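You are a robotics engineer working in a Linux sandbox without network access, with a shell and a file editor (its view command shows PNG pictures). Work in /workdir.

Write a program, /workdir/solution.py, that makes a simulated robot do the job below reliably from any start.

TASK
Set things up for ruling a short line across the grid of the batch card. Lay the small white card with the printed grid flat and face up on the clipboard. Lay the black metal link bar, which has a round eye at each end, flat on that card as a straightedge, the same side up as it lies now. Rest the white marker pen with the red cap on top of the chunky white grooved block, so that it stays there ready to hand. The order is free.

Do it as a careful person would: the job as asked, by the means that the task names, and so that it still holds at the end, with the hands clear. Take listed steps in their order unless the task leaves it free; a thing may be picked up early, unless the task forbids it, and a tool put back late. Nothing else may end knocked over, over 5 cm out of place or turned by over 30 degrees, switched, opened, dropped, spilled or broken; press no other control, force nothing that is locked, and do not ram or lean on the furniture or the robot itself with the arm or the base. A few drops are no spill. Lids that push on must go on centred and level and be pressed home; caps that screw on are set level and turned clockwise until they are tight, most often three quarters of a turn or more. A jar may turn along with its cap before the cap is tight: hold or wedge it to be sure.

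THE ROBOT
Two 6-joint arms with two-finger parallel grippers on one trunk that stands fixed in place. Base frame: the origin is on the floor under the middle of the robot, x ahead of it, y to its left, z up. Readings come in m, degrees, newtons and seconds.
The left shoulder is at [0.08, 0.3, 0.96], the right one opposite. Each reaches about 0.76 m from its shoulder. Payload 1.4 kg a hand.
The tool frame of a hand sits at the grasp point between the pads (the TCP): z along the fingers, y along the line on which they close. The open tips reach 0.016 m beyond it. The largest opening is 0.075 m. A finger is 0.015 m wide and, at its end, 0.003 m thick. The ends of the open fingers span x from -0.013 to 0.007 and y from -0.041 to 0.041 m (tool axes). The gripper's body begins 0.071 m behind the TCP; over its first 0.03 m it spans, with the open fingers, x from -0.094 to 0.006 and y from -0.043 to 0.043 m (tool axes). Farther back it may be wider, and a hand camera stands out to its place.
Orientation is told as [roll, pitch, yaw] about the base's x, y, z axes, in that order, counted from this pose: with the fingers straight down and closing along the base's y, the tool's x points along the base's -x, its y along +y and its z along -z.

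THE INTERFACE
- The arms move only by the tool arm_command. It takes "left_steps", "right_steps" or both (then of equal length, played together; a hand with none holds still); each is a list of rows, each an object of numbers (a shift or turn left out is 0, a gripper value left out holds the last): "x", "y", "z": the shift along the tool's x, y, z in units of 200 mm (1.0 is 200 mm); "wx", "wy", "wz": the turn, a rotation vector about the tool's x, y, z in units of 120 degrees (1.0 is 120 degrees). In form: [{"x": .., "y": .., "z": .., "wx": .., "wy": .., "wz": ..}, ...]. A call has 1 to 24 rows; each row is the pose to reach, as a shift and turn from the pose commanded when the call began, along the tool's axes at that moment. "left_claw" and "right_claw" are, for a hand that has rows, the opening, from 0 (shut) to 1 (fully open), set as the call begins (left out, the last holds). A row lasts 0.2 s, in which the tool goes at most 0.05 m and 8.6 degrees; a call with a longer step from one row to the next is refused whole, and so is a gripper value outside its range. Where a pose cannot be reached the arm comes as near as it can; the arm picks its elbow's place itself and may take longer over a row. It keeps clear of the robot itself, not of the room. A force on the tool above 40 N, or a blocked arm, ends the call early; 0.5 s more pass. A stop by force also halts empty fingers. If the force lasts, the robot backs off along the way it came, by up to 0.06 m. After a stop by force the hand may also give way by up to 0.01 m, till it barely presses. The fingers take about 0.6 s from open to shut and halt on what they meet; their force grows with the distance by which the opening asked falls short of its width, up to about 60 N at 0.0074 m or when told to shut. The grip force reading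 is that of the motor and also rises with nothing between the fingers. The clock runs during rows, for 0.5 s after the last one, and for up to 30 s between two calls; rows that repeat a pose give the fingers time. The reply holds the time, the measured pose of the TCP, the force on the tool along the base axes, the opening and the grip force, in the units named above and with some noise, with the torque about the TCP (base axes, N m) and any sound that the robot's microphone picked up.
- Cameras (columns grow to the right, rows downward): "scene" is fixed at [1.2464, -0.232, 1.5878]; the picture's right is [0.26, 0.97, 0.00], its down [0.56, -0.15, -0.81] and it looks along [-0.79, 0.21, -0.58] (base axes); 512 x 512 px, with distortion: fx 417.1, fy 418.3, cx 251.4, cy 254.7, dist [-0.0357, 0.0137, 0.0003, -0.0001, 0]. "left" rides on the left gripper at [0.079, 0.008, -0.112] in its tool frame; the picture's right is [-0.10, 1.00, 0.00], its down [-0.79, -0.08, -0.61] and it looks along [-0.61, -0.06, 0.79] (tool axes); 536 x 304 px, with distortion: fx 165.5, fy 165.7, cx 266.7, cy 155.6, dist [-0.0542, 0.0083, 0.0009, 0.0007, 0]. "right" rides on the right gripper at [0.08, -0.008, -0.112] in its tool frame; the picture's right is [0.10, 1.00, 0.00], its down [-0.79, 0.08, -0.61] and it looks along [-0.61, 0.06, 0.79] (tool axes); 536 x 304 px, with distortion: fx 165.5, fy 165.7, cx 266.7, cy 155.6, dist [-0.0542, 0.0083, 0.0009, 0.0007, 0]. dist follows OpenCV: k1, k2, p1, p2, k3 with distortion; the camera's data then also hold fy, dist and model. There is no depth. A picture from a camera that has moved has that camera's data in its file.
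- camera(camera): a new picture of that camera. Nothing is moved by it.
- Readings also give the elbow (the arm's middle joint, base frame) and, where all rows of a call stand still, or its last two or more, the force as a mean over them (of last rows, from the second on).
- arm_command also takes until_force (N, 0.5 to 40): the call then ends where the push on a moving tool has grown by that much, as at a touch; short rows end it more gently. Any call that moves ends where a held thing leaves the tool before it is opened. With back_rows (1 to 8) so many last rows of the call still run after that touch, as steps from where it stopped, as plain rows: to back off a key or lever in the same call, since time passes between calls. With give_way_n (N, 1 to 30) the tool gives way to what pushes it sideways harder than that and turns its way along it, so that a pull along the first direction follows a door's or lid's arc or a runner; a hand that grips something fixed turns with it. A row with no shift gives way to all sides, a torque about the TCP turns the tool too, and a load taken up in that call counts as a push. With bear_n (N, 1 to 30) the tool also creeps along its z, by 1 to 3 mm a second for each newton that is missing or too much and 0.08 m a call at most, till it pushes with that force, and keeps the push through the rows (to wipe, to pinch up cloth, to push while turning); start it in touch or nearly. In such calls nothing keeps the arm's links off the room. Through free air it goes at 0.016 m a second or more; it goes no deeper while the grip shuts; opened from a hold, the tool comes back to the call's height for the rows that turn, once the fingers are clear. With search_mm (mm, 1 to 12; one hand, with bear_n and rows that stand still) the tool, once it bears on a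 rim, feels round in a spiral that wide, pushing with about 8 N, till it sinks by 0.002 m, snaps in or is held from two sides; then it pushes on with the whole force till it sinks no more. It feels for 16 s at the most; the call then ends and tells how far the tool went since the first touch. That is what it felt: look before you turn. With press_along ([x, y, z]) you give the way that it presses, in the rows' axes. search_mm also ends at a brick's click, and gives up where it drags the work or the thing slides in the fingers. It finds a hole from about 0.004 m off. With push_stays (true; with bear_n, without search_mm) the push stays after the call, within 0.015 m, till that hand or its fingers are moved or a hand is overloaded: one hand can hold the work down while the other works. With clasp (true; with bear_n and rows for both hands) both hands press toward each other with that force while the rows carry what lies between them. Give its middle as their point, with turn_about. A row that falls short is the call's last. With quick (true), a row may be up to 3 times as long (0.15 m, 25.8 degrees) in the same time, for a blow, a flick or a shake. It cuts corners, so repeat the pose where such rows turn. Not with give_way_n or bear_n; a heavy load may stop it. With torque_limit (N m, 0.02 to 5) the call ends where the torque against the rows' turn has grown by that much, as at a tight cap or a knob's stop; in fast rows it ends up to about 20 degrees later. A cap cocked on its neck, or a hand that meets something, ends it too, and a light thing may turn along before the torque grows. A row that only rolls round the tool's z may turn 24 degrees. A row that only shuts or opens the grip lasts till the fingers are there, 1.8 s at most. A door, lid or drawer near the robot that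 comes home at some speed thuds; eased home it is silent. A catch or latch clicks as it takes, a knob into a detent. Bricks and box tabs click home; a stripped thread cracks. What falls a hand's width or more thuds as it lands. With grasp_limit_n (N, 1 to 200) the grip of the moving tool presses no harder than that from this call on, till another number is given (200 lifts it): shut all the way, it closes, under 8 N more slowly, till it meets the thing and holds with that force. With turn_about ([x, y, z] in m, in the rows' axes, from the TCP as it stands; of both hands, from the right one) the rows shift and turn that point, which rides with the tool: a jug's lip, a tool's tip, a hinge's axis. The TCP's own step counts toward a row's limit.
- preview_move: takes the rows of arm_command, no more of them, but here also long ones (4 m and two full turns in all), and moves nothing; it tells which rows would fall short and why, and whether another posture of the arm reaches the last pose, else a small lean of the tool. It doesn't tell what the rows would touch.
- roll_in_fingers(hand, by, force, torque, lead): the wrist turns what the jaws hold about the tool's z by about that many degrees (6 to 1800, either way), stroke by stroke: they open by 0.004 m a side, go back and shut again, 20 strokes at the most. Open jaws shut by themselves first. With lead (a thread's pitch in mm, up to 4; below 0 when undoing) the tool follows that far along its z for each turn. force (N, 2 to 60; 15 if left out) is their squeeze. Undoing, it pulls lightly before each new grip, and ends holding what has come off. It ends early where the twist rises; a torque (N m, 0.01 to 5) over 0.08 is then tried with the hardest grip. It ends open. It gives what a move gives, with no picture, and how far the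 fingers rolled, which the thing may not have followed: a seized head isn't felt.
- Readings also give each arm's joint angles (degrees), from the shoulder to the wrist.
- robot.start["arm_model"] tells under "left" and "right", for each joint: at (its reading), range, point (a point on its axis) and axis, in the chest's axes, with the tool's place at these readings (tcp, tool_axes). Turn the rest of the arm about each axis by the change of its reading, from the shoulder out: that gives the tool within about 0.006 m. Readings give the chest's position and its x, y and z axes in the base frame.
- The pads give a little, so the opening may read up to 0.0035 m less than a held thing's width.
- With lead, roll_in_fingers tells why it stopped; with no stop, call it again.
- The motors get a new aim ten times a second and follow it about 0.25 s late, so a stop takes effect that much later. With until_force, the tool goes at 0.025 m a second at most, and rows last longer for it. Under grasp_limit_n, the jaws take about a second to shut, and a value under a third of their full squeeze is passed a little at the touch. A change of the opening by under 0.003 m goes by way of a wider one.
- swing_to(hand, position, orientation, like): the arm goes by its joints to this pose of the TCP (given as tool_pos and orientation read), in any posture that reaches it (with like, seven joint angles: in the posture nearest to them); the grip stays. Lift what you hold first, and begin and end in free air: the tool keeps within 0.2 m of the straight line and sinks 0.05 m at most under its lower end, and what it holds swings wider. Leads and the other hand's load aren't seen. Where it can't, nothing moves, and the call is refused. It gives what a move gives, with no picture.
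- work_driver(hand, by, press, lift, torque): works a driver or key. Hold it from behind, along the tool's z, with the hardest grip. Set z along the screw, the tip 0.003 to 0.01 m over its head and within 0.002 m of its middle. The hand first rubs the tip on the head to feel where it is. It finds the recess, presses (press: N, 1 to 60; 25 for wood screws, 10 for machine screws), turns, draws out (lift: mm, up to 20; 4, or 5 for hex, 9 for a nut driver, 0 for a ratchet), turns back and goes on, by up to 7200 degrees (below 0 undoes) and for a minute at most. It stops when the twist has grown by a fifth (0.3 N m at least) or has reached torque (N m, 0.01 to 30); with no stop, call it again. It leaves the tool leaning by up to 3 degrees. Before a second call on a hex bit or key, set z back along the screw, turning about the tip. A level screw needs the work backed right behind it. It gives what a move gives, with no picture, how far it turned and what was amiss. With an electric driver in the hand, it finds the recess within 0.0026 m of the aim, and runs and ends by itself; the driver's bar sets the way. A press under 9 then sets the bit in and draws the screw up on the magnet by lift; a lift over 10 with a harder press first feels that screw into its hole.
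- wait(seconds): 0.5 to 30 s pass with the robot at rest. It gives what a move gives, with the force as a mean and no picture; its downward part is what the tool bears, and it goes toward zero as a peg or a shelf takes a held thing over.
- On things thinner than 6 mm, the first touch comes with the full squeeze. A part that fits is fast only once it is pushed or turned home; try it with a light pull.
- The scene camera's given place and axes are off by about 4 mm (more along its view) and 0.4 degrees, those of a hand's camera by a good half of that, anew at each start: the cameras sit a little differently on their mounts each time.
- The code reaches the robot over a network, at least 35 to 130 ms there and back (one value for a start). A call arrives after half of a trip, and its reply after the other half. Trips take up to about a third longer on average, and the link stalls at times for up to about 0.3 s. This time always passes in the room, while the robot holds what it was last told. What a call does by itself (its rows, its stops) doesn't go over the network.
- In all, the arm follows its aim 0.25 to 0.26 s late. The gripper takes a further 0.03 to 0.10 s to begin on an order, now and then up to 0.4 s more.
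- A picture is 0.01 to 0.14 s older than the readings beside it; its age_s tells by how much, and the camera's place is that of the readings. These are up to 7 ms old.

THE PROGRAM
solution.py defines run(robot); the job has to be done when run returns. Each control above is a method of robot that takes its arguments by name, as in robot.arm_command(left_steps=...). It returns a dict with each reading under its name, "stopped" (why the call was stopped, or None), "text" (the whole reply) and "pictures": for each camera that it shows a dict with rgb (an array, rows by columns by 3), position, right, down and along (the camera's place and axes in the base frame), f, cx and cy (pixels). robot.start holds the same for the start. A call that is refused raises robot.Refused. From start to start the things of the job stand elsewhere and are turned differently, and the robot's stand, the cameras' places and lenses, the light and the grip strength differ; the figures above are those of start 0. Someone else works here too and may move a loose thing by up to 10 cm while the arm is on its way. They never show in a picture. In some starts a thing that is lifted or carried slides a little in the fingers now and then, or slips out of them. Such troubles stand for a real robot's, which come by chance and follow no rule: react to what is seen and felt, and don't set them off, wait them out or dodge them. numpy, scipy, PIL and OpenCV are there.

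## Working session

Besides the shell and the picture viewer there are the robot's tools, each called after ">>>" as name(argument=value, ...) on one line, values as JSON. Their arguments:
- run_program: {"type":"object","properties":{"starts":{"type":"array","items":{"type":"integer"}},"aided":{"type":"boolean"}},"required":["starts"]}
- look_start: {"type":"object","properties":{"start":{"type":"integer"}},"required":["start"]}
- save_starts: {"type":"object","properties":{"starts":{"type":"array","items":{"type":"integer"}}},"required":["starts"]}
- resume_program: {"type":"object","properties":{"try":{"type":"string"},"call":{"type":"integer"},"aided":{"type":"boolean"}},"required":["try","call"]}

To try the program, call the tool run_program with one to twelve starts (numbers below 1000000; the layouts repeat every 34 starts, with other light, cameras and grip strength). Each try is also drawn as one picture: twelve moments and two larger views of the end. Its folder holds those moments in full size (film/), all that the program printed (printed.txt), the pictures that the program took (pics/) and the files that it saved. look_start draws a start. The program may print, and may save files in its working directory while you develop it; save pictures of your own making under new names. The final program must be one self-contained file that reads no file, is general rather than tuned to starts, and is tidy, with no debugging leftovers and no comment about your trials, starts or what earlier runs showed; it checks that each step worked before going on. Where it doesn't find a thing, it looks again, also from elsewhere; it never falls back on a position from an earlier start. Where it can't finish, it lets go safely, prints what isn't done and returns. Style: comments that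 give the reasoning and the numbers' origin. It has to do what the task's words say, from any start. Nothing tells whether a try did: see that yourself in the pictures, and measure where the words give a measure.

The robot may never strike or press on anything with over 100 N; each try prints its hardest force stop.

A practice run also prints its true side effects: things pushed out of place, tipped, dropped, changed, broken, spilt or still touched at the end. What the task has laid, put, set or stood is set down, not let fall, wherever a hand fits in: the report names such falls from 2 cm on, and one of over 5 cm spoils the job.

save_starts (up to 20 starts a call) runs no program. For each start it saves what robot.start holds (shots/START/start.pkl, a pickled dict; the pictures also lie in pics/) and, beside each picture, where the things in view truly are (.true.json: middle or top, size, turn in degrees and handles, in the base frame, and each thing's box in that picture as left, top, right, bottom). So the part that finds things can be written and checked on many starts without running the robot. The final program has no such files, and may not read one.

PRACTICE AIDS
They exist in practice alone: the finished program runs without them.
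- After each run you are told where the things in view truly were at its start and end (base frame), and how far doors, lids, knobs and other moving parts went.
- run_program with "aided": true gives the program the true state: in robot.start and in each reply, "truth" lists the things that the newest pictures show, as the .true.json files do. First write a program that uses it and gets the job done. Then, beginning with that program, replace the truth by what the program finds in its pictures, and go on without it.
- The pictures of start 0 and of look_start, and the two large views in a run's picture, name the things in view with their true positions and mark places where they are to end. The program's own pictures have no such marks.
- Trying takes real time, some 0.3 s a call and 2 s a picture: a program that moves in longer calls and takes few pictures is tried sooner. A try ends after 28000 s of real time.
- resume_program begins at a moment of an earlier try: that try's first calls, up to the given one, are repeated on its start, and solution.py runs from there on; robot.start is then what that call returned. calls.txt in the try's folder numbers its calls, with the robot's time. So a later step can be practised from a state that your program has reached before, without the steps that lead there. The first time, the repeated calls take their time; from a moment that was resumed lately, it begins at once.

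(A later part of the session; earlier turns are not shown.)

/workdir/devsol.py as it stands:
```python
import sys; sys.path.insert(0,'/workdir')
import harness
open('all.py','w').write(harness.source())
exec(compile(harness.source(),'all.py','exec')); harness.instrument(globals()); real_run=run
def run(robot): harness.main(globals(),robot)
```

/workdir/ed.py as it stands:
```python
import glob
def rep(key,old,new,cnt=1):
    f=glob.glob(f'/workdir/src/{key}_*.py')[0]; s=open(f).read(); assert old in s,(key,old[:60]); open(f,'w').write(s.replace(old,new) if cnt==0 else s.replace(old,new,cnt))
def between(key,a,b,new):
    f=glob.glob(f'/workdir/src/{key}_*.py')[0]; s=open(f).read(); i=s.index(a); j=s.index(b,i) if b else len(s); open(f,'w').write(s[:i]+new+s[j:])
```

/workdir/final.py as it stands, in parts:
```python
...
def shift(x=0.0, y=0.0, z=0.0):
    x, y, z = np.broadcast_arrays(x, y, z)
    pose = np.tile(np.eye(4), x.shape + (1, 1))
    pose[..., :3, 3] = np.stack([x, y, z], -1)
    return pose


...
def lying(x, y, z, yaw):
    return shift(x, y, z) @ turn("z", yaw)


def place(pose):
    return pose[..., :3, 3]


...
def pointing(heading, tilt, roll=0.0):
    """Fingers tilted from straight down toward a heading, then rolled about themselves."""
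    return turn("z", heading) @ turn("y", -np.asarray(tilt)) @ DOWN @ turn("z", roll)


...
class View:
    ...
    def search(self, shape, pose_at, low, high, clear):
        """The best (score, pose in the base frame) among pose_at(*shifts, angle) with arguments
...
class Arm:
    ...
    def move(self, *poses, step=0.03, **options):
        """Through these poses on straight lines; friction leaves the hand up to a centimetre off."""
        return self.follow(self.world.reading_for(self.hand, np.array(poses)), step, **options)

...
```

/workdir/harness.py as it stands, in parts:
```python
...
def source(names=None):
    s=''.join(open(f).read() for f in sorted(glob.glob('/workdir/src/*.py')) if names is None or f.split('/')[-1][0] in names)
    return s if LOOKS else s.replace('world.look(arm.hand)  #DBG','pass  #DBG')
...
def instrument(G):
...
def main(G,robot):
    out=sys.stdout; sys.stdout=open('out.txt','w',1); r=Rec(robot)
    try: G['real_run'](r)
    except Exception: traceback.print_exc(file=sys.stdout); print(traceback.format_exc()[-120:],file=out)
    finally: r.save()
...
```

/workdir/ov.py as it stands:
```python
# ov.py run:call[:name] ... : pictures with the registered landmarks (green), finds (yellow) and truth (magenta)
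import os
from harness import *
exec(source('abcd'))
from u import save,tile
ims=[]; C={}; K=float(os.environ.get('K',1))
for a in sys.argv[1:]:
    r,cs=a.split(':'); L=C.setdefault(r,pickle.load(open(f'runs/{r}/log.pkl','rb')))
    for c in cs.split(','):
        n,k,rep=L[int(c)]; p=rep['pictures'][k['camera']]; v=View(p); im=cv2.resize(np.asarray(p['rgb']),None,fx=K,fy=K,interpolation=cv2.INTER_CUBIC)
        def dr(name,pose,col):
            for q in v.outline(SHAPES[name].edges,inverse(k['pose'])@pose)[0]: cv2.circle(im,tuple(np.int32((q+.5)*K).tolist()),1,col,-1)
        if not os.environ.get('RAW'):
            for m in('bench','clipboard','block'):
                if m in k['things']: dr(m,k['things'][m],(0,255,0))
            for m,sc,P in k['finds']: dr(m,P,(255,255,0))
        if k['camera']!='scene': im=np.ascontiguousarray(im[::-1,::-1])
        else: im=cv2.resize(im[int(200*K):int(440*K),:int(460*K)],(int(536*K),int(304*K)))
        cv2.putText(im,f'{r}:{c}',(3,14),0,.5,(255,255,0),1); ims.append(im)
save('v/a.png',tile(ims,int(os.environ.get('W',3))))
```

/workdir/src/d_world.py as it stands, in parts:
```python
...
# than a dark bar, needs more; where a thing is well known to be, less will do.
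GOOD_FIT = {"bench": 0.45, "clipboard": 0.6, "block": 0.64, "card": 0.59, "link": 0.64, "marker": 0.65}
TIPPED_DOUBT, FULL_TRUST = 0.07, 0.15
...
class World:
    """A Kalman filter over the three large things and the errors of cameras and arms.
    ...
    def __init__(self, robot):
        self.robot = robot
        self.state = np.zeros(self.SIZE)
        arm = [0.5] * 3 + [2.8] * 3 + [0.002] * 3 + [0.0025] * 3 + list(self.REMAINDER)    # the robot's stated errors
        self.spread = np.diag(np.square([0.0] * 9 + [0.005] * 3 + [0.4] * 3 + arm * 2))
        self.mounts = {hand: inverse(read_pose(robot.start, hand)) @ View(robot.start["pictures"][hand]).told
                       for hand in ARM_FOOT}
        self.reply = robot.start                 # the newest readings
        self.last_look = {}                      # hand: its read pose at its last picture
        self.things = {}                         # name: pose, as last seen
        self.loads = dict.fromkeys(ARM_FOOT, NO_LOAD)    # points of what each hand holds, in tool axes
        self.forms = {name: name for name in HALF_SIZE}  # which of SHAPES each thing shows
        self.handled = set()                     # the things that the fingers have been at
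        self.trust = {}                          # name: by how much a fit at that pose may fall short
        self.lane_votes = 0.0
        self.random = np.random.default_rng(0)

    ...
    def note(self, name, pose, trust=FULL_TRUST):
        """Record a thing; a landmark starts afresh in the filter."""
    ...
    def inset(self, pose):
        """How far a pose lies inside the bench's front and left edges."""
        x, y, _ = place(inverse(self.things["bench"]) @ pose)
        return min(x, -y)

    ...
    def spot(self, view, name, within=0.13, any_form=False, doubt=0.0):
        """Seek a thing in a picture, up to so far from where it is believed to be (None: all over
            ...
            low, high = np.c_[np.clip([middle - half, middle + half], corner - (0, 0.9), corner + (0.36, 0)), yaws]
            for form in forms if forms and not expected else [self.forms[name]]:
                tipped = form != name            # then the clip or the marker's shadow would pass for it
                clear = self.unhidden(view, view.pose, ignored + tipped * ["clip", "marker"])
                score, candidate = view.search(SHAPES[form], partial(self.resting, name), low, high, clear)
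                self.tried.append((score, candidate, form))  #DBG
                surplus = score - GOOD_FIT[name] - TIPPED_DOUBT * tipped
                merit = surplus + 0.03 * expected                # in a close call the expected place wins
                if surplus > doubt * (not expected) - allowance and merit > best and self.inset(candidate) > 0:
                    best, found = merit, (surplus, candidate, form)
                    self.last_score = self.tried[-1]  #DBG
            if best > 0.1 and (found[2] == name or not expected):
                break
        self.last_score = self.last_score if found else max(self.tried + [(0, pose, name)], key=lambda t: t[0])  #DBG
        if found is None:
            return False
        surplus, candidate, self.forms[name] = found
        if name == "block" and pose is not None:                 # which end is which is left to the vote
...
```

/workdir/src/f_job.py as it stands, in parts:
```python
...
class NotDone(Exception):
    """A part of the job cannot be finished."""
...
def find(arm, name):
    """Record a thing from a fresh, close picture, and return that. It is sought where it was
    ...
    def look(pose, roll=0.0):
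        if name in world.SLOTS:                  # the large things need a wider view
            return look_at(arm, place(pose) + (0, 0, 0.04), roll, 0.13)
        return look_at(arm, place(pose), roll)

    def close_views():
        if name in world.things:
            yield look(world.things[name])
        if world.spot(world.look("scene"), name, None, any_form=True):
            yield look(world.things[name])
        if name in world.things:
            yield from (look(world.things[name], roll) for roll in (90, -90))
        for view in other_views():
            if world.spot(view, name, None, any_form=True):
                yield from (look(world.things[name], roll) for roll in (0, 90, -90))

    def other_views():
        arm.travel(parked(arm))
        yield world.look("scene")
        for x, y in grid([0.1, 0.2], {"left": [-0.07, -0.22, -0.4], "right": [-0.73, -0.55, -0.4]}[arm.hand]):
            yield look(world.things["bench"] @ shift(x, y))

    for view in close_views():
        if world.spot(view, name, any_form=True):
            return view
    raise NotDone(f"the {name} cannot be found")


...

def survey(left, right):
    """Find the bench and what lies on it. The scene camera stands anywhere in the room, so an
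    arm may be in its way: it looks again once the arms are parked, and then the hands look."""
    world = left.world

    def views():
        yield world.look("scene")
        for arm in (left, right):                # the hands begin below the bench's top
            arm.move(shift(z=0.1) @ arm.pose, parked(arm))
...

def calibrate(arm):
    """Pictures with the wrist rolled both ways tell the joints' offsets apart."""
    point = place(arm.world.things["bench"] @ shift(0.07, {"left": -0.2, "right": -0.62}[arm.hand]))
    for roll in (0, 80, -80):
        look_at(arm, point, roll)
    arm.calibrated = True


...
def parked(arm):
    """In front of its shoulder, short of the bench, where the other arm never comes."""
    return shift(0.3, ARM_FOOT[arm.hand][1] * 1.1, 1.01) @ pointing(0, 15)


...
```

View /workdir/v/a.png

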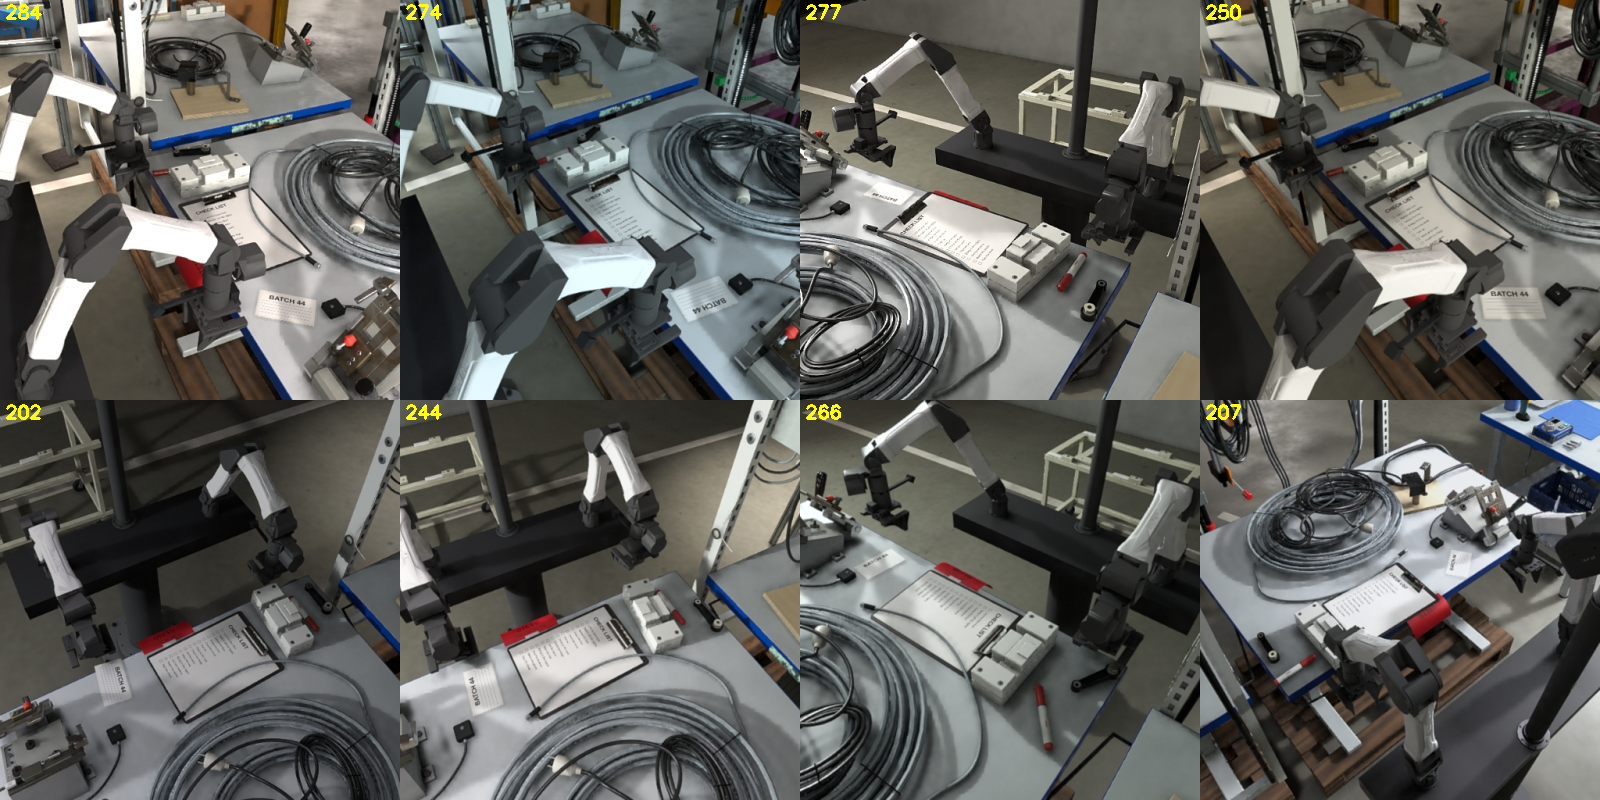

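```bash
cd /workdir && cat > e.py <<'EOF'
from ed import *
rep('d','"clipboard": 0.6, "block"','"clipboard": 0.57, "block"')
rep('d','''        self.lane_votes = 0.0''','''        self.near_misses = []                    # (shortfall, pose) of the fits that were not good enough
        self.lane_votes = 0.0''')
rep('d','''                if surplus > doubt * (not expected) - allowance and merit > best and self.inset(candidate) > 0:
                    best''','''                shortfall = doubt * (not expected) - allowance - surplus
                if self.inset(candidate) < 0:
                    continue
                if shortfall > 0:
                    self.near_misses.append((shortfall, candidate))
                elif merit > best:
                    best''')
rep('f','''                yield from (look(world.things[name], roll) for roll in (0, 90, -90))

''','''                yield from (look(world.things[name], roll) for roll in (0, 90, -90))
        # Glare can spoil every fit a little. What has not been handled cannot have left the bench.
        shortfall, pose = min(world.near_misses, key=lambda miss: miss[0], default=(1, None))
        if shortfall < 0.06 and name not in world.handled:
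            world.note(name, pose, trust=0.1)
            yield from (look(pose, roll) for roll in (0, 90, -90))

''')
rep('f','''    for view in close_views():''','''    world.near_misses.clear()
    for view in close_views():''')
between('f','def survey(','def calibrate','''def bench_fit(view):
    """The robot stands square to the bench, with the corner somewhere ahead of its left arm."""
    return view.search(SHAPES["bench"], lambda x, y, yaw: lying(x, y, BENCH_TOP, yaw),
                       (0.35, 0.2, 0), (0.7, 0.62, 0), view.clear)


def survey(left, right):
    """Find the bench and what lies on it. The scene camera stands anywhere in the room, so an
    arm may be in its way: it looks again once the arms are parked, and then the hands look."""
    world = left.world
    views = [world.look("scene")]
    for arm in (left, right):                    # the hands begin below the bench's top
        arm.move(shift(z=0.1) @ arm.pose, parked(arm))
    views.append(world.look("scene"))
    score, bench = max(map(bench_fit, views), key=lambda fit: fit[0])
    if score < GOOD_FIT["bench"]:
        score, bench = max((bench_fit(world.look(hand)) for hand in ARM_FOOT), key=lambda fit: fit[0])
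    if score < GOOD_FIT["bench"]:
        raise NotDone("the bench cannot be found")
    world.note("bench", bench)
    for name in ("block", "clipboard"):
        if not any(world.spot(view, name) for view in views):
            find(left, name)
    view = world.look("scene")
    for name in ("card", "link", "marker"):
        world.spot(view, name)


''')
rep('d','{"bench": 0.45,','{"bench": 0.36,')
EOF
python e.py; sed -n '/def survey/,/def calibrate/p' src/f_job.py | head -3
```

```text
def survey(left, right):
    """Find the bench and what lies on it. The scene camera stands anywhere in the room, so an
    arm may be in its way: it looks again once the arms are parked, and then the hands look."""
```

```bash
cd /workdir && cat > solution.py <<'EOF'
import sys; sys.path.insert(0,'/workdir')
import harness
exec(compile(harness.source(),'all.py','exec')); harness.instrument(globals())
def real_run(robot):
    world=World(robot); arms=Arm(world,'left'),Arm(world,'right')
    views=[world.look('scene')]
    for arm in arms: arm.move(shift(z=0.1) @ arm.pose, parked(arm))
    views+=[world.look(c) for c in('scene','left','right')]
    for arm in arms: arm.move(shift(0.36,ARM_FOOT[arm.hand][1]*.9,1.12)@pointing(0,35))
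    views+=[world.look(c) for c in('left','right')]
    t=np.add(robot.T['red tag']['centre'][:2],(.016,.505))
    print('FIT',*[f'{s:.2f} {((place(p)[:2]-t)*1000).astype(int)}' for s,p in map(bench_fit,views)])
def run(robot): harness.main(globals(),robot)
EOF
```

```text
(no output)
```

>>> run_program(starts=[284,277,250,274], aided=true)

```text
start 284: the program ran to its end; ended at 18 s after 14 calls; force stops 0; side effects: none; picture: runs/043_start284/film.png
truly, at the start (base frame, m): index card middle [0.605, -0.337, 0.901], turned -37.0 degrees; clipboard middle [0.636, -0.063, 0.91], turned 2.0 degrees; link arm middle [0.657, 0.32, 0.907], turned -14.0 degrees; marker pen middle [0.568, 0.244, 0.909], turned 171.0 degrees; white nest block middle [0.645, 0.154, 0.935], turned 0.0 degrees; red tag middle [0.493, -0.145, 0.879], turned 0.0 degrees; black link arm bush middle [0.699, 0.309, 0.92], slid to 0.0 (shut 0.0, open 0.01); round sensor connector middle [0.735, -0.245, 0.907], turned 9.0 degrees; near fixture clamp middle [0.587, -0.587, 1.013], turned to 31.0 degrees (shut 0.0, open 95.0); near fixture swing stop middle [0.72, -0.463, 1.043], turned to -90.0 degrees (shut -90.0, open 0.0)
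truly, at the end (base frame, m): index card middle [0.605, -0.337, 0.901], turned -37.0 degrees; clipboard middle [0.636, -0.063, 0.91], turned 2.0 degrees; link arm middle [0.657, 0.32, 0.907], turned -14.0 degrees; marker pen middle [0.568, 0.244, 0.909], turned 171.0 degrees; white nest block middle [0.645, 0.154, 0.935], turned 0.0 degrees; red tag middle [0.493, -0.145, 0.879], turned 0.0 degrees; black link arm bush middle [0.699, 0.309, 0.92], slid to 0.0 (shut 0.0, open 0.01); near fixture clamp middle [0.587, -0.587, 1.013], turned to 31.0 degrees (shut 0.0, open 95.0); near fixture swing stop middle [0.72, -0.463, 1.043], turned to -90.0 degrees (shut -90.0, open 0.0); round sensor connector middle [0.735, -0.245, 0.907], turned 9.0 degrees
truly, parts that move: black link arm bush slides from 0 (shut) to 10 (open) mm: 0 at the start, 0 to 0 on the way, 0 at the end; near fixture clamp turns from 0 (shut) to 95 (open) degrees: 31 at the start, 31 to 31 on the way, 31 at the end; near fixture swing stop turns from -90 (shut) to 0 (open) degrees: -90 at the start, -90 to -90 on the way, -90 at the end

start 277: the program ran to its end; ended at 19 s after 14 calls; force stops 0; side effects: none; picture: runs/043_start277/film.png
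truly, at the start (base frame, m): index card middle [0.515, -0.326, 0.901], turned -84.0 degrees; clipboard middle [0.561, -0.071, 0.91], turned -179.0 degrees; link arm middle [0.616, 0.334, 0.907], turned 5.0 degrees; marker pen middle [0.559, 0.255, 0.909], turned 1.0 degrees; white nest block middle [0.594, 0.166, 0.935], turned 172.0 degrees; near fixture clamp middle [0.537, -0.587, 1.013], turned to 31.0 degrees (shut 0.0, open 95.0); black link arm bush middle [0.659, 0.338, 0.92], slid to 0.0 (shut 0.0, open 0.01); near fixture swing stop middle [0.67, -0.463, 1.043], turned to -90.0 degrees (shut -90.0, open 0.0); red tag middle [0.443, -0.145, 0.879], turned 0.0 degrees; sensor lead middle [0.731, -0.55, 0.931]; round sensor connector middle [0.669, -0.253, 0.907], turned -2.0 degrees; thin grey lead middle [0.744, 0.063, 0.906]
truly, at the end (base frame, m): index card middle [0.515, -0.326, 0.901], turned -84.0 degrees; clipboard middle [0.561, -0.071, 0.91], turned -179.0 degrees; link arm middle [0.616, 0.334, 0.907], turned 5.0 degrees; marker pen middle [0.559, 0.255, 0.909], turned 1.0 degrees; white nest block middle [0.594, 0.166, 0.935], turned 172.0 degrees; red tag middle [0.443, -0.145, 0.879], turned 0.0 degrees; near fixture swing stop middle [0.67, -0.463, 1.043], turned to -90.0 degrees (shut -90.0, open 0.0); black link arm bush middle [0.659, 0.338, 0.92], slid to 0.0 (shut 0.0, open 0.01); near fixture clamp middle [0.537, -0.587, 1.013], turned to 31.0 degrees (shut 0.0, open 95.0); round sensor connector middle [0.669, -0.253, 0.907], turned -2.0 degrees
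truly, parts that move: near fixture clamp turns from 0 (shut) to 95 (open) degrees: 31 at the start, 31 to 31 on the way, 31 at the end; black link arm bush slides from 0 (shut) to 10 (open) mm: 0 at the start, 0 to 0 on the way, 0 at the end; near fixture swing stop turns from -90 (shut) to 0 (open) degrees: -90 at the start, -90 to -90 on the way, -90 at the end

start 250: the program ran to its end; ended at 18 s after 14 calls; force stops 0; side effects: none; picture: runs/043_start250/film.png
truly, at the start (base frame, m): index card middle [0.605, -0.337, 0.901], turned -37.0 degrees; clipboard middle [0.636, -0.063, 0.91], turned 2.0 degrees; link arm middle [0.657, 0.32, 0.907], turned -14.0 degrees; marker pen middle [0.568, 0.244, 0.909], turned 171.0 degrees; white nest block middle [0.645, 0.154, 0.935], turned 0.0 degrees; red tag middle [0.493, -0.145, 0.879], turned 0.0 degrees; black link arm bush middle [0.699, 0.309, 0.92], slid to 0.0 (shut 0.0, open 0.01); round sensor connector middle [0.735, -0.245, 0.907], turned 9.0 degrees; near fixture clamp middle [0.587, -0.587, 1.013], turned to 31.0 degrees (shut 0.0, open 95.0); near fixture swing stop middle [0.72, -0.463, 1.043], turned to -90.0 degrees (shut -90.0, open 0.0)
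truly, at the end (base frame, m): index card middle [0.605, -0.337, 0.901], turned -37.0 degrees; clipboard middle [0.636, -0.063, 0.91], turned 2.0 degrees; link arm middle [0.657, 0.32, 0.907], turned -14.0 degrees; marker pen middle [0.568, 0.244, 0.909], turned 171.0 degrees; white nest block middle [0.645, 0.154, 0.935], turned 0.0 degrees; red tag middle [0.493, -0.145, 0.879], turned 0.0 degrees; black link arm bush middle [0.699, 0.309, 0.92], slid to 0.0 (shut 0.0, open 0.01); near fixture clamp middle [0.587, -0.587, 1.013], turned to 31.0 degrees (shut 0.0, open 95.0); near fixture swing stop middle [0.72, -0.463, 1.043], turned to -90.0 degrees (shut -90.0, open 0.0); round sensor connector middle [0.735, -0.245, 0.907], turned 9.0 degrees
truly, parts that move: black link arm bush slides from 0 (shut) to 10 (open) mm: 0 at the start, 0 to 0 on the way, 0 at the end; near fixture clamp turns from 0 (shut) to 95 (open) degrees: 31 at the start, 31 to 31 on the way, 31 at the end; near fixture swing stop turns from -90 (shut) to 0 (open) degrees: -90 at the start, -90 to -90 on the way, -90 at the end

start 274: the program ran to its end; ended at 18 s after 14 calls; force stops 0; side effects: none; picture: runs/043_start274/film.png
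truly, at the start (base frame, m): index card middle [0.606, -0.314, 0.901], turned 168.0 degrees; clipboard middle [0.636, -0.013, 0.91], turned 2.0 degrees; link arm middle [0.732, 0.357, 0.907], turned -155.0 degrees; marker pen middle [0.563, 0.312, 0.909], turned -176.0 degrees; white nest block middle [0.645, 0.204, 0.935], turned 0.0 degrees; red tag middle [0.493, -0.095, 0.879], turned 0.0 degrees; black link arm bush middle [0.693, 0.339, 0.92], slid to 0.0 (shut 0.0, open 0.01); near fixture clamp middle [0.587, -0.537, 1.013], turned to 31.0 degrees (shut 0.0, open 95.0); round sensor connector middle [0.735, -0.195, 0.907], turned 9.0 degrees; near fixture swing stop middle [0.72, -0.413, 1.043], turned to -90.0 degrees (shut -90.0, open 0.0); sensor lead middle [0.781, -0.5, 0.931]; thin grey lead middle [0.794, 0.115, 0.906]
truly, at the end (base frame, m): index card middle [0.606, -0.314, 0.901], turned 168.0 degrees; clipboard middle [0.636, -0.013, 0.91], turned 2.0 degrees; link arm middle [0.732, 0.357, 0.907], turned -155.0 degrees; marker pen middle [0.563, 0.312, 0.909], turned -176.0 degrees; white nest block middle [0.645, 0.204, 0.935], turned 0.0 degrees; red tag middle [0.493, -0.095, 0.879], turned 0.0 degrees; near fixture clamp middle [0.587, -0.537, 1.013], turned to 31.0 degrees (shut 0.0, open 95.0); black link arm bush middle [0.693, 0.339, 0.92], slid to 0.0 (shut 0.0, open 0.01); near fixture swing stop middle [0.72, -0.413, 1.043], turned to -90.0 degrees (shut -90.0, open 0.0); round sensor connector middle [0.735, -0.195, 0.907], turned 9.0 degrees
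truly, parts that move: black link arm bush slides from 0 (shut) to 10 (open) mm: 0 at the start, 0 to 0 on the way, 0 at the end; near fixture clamp turns from 0 (shut) to 95 (open) degrees: 31 at the start, 31 to 31 on the way, 31 at the end; near fixture swing stop turns from -90 (shut) to 0 (open) degrees: -90 at the start, -90 to -90 on the way, -90 at the end
```

```bash
cd /workdir && grep -E 'FIT|Error' runs/037*/out.txt
```

```text
grep: runs/037*/out.txt: No such file or directory
```

```bash
cd /workdir && grep -E 'FIT|Error' runs/043*/out.txt; RAW=1 python ov.py 043_start277:6,8,12
```

```text
runs/043_start250/out.txt:FIT 0.44 [-1  2] 0.48 [-8 -8] 0.73 [-21  15] 0.49 [-22 -19] 0.73 [-11  11] 0.78 [  0 -10]
runs/043_start274/out.txt:FIT 0.40 [0 9] 0.52 [ 9 17] 0.69 [-3  7] 0.60 [-31   3] 0.74 [ 8 -3] 0.82 [-27  -2]
runs/043_start277/out.txt:FIT 0.42 [2 5] 0.51 [-12   6] 0.57 [-41  56] 0.45 [25 20] 0.49 [-42  64] 0.68 [4 8]
runs/043_start284/out.txt:FIT 0.37 [-20 -69] 0.45 [-20 -10] 0.73 [-10   2] 0.55 [  2 -18] 0.75 [-5  2] 0.80 [ -3 -12]
```

View /workdir/v/a.png

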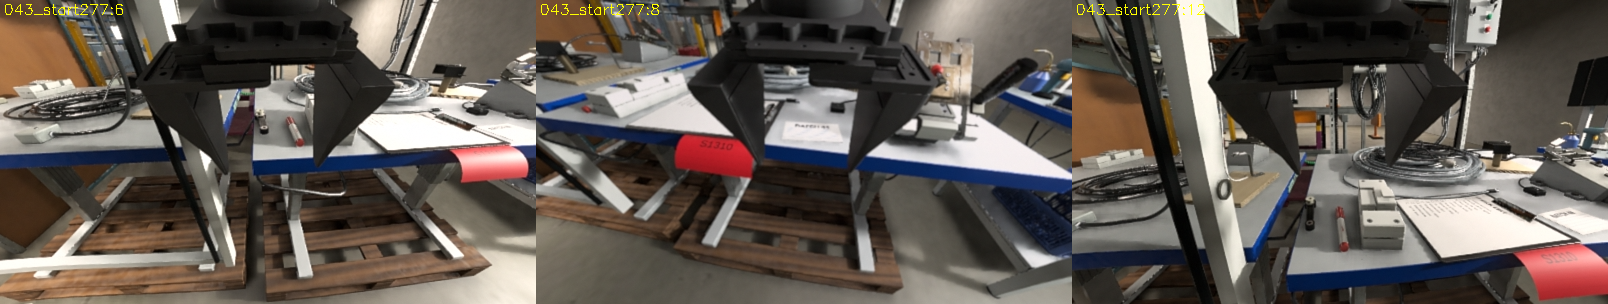

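```bash
cd /workdir && python -c "
from ed import *
rep('d','{\"bench\": 0.36,','{\"bench\": 0.41,')"; cp devsol.py solution.py
```

```text
(no output)
```

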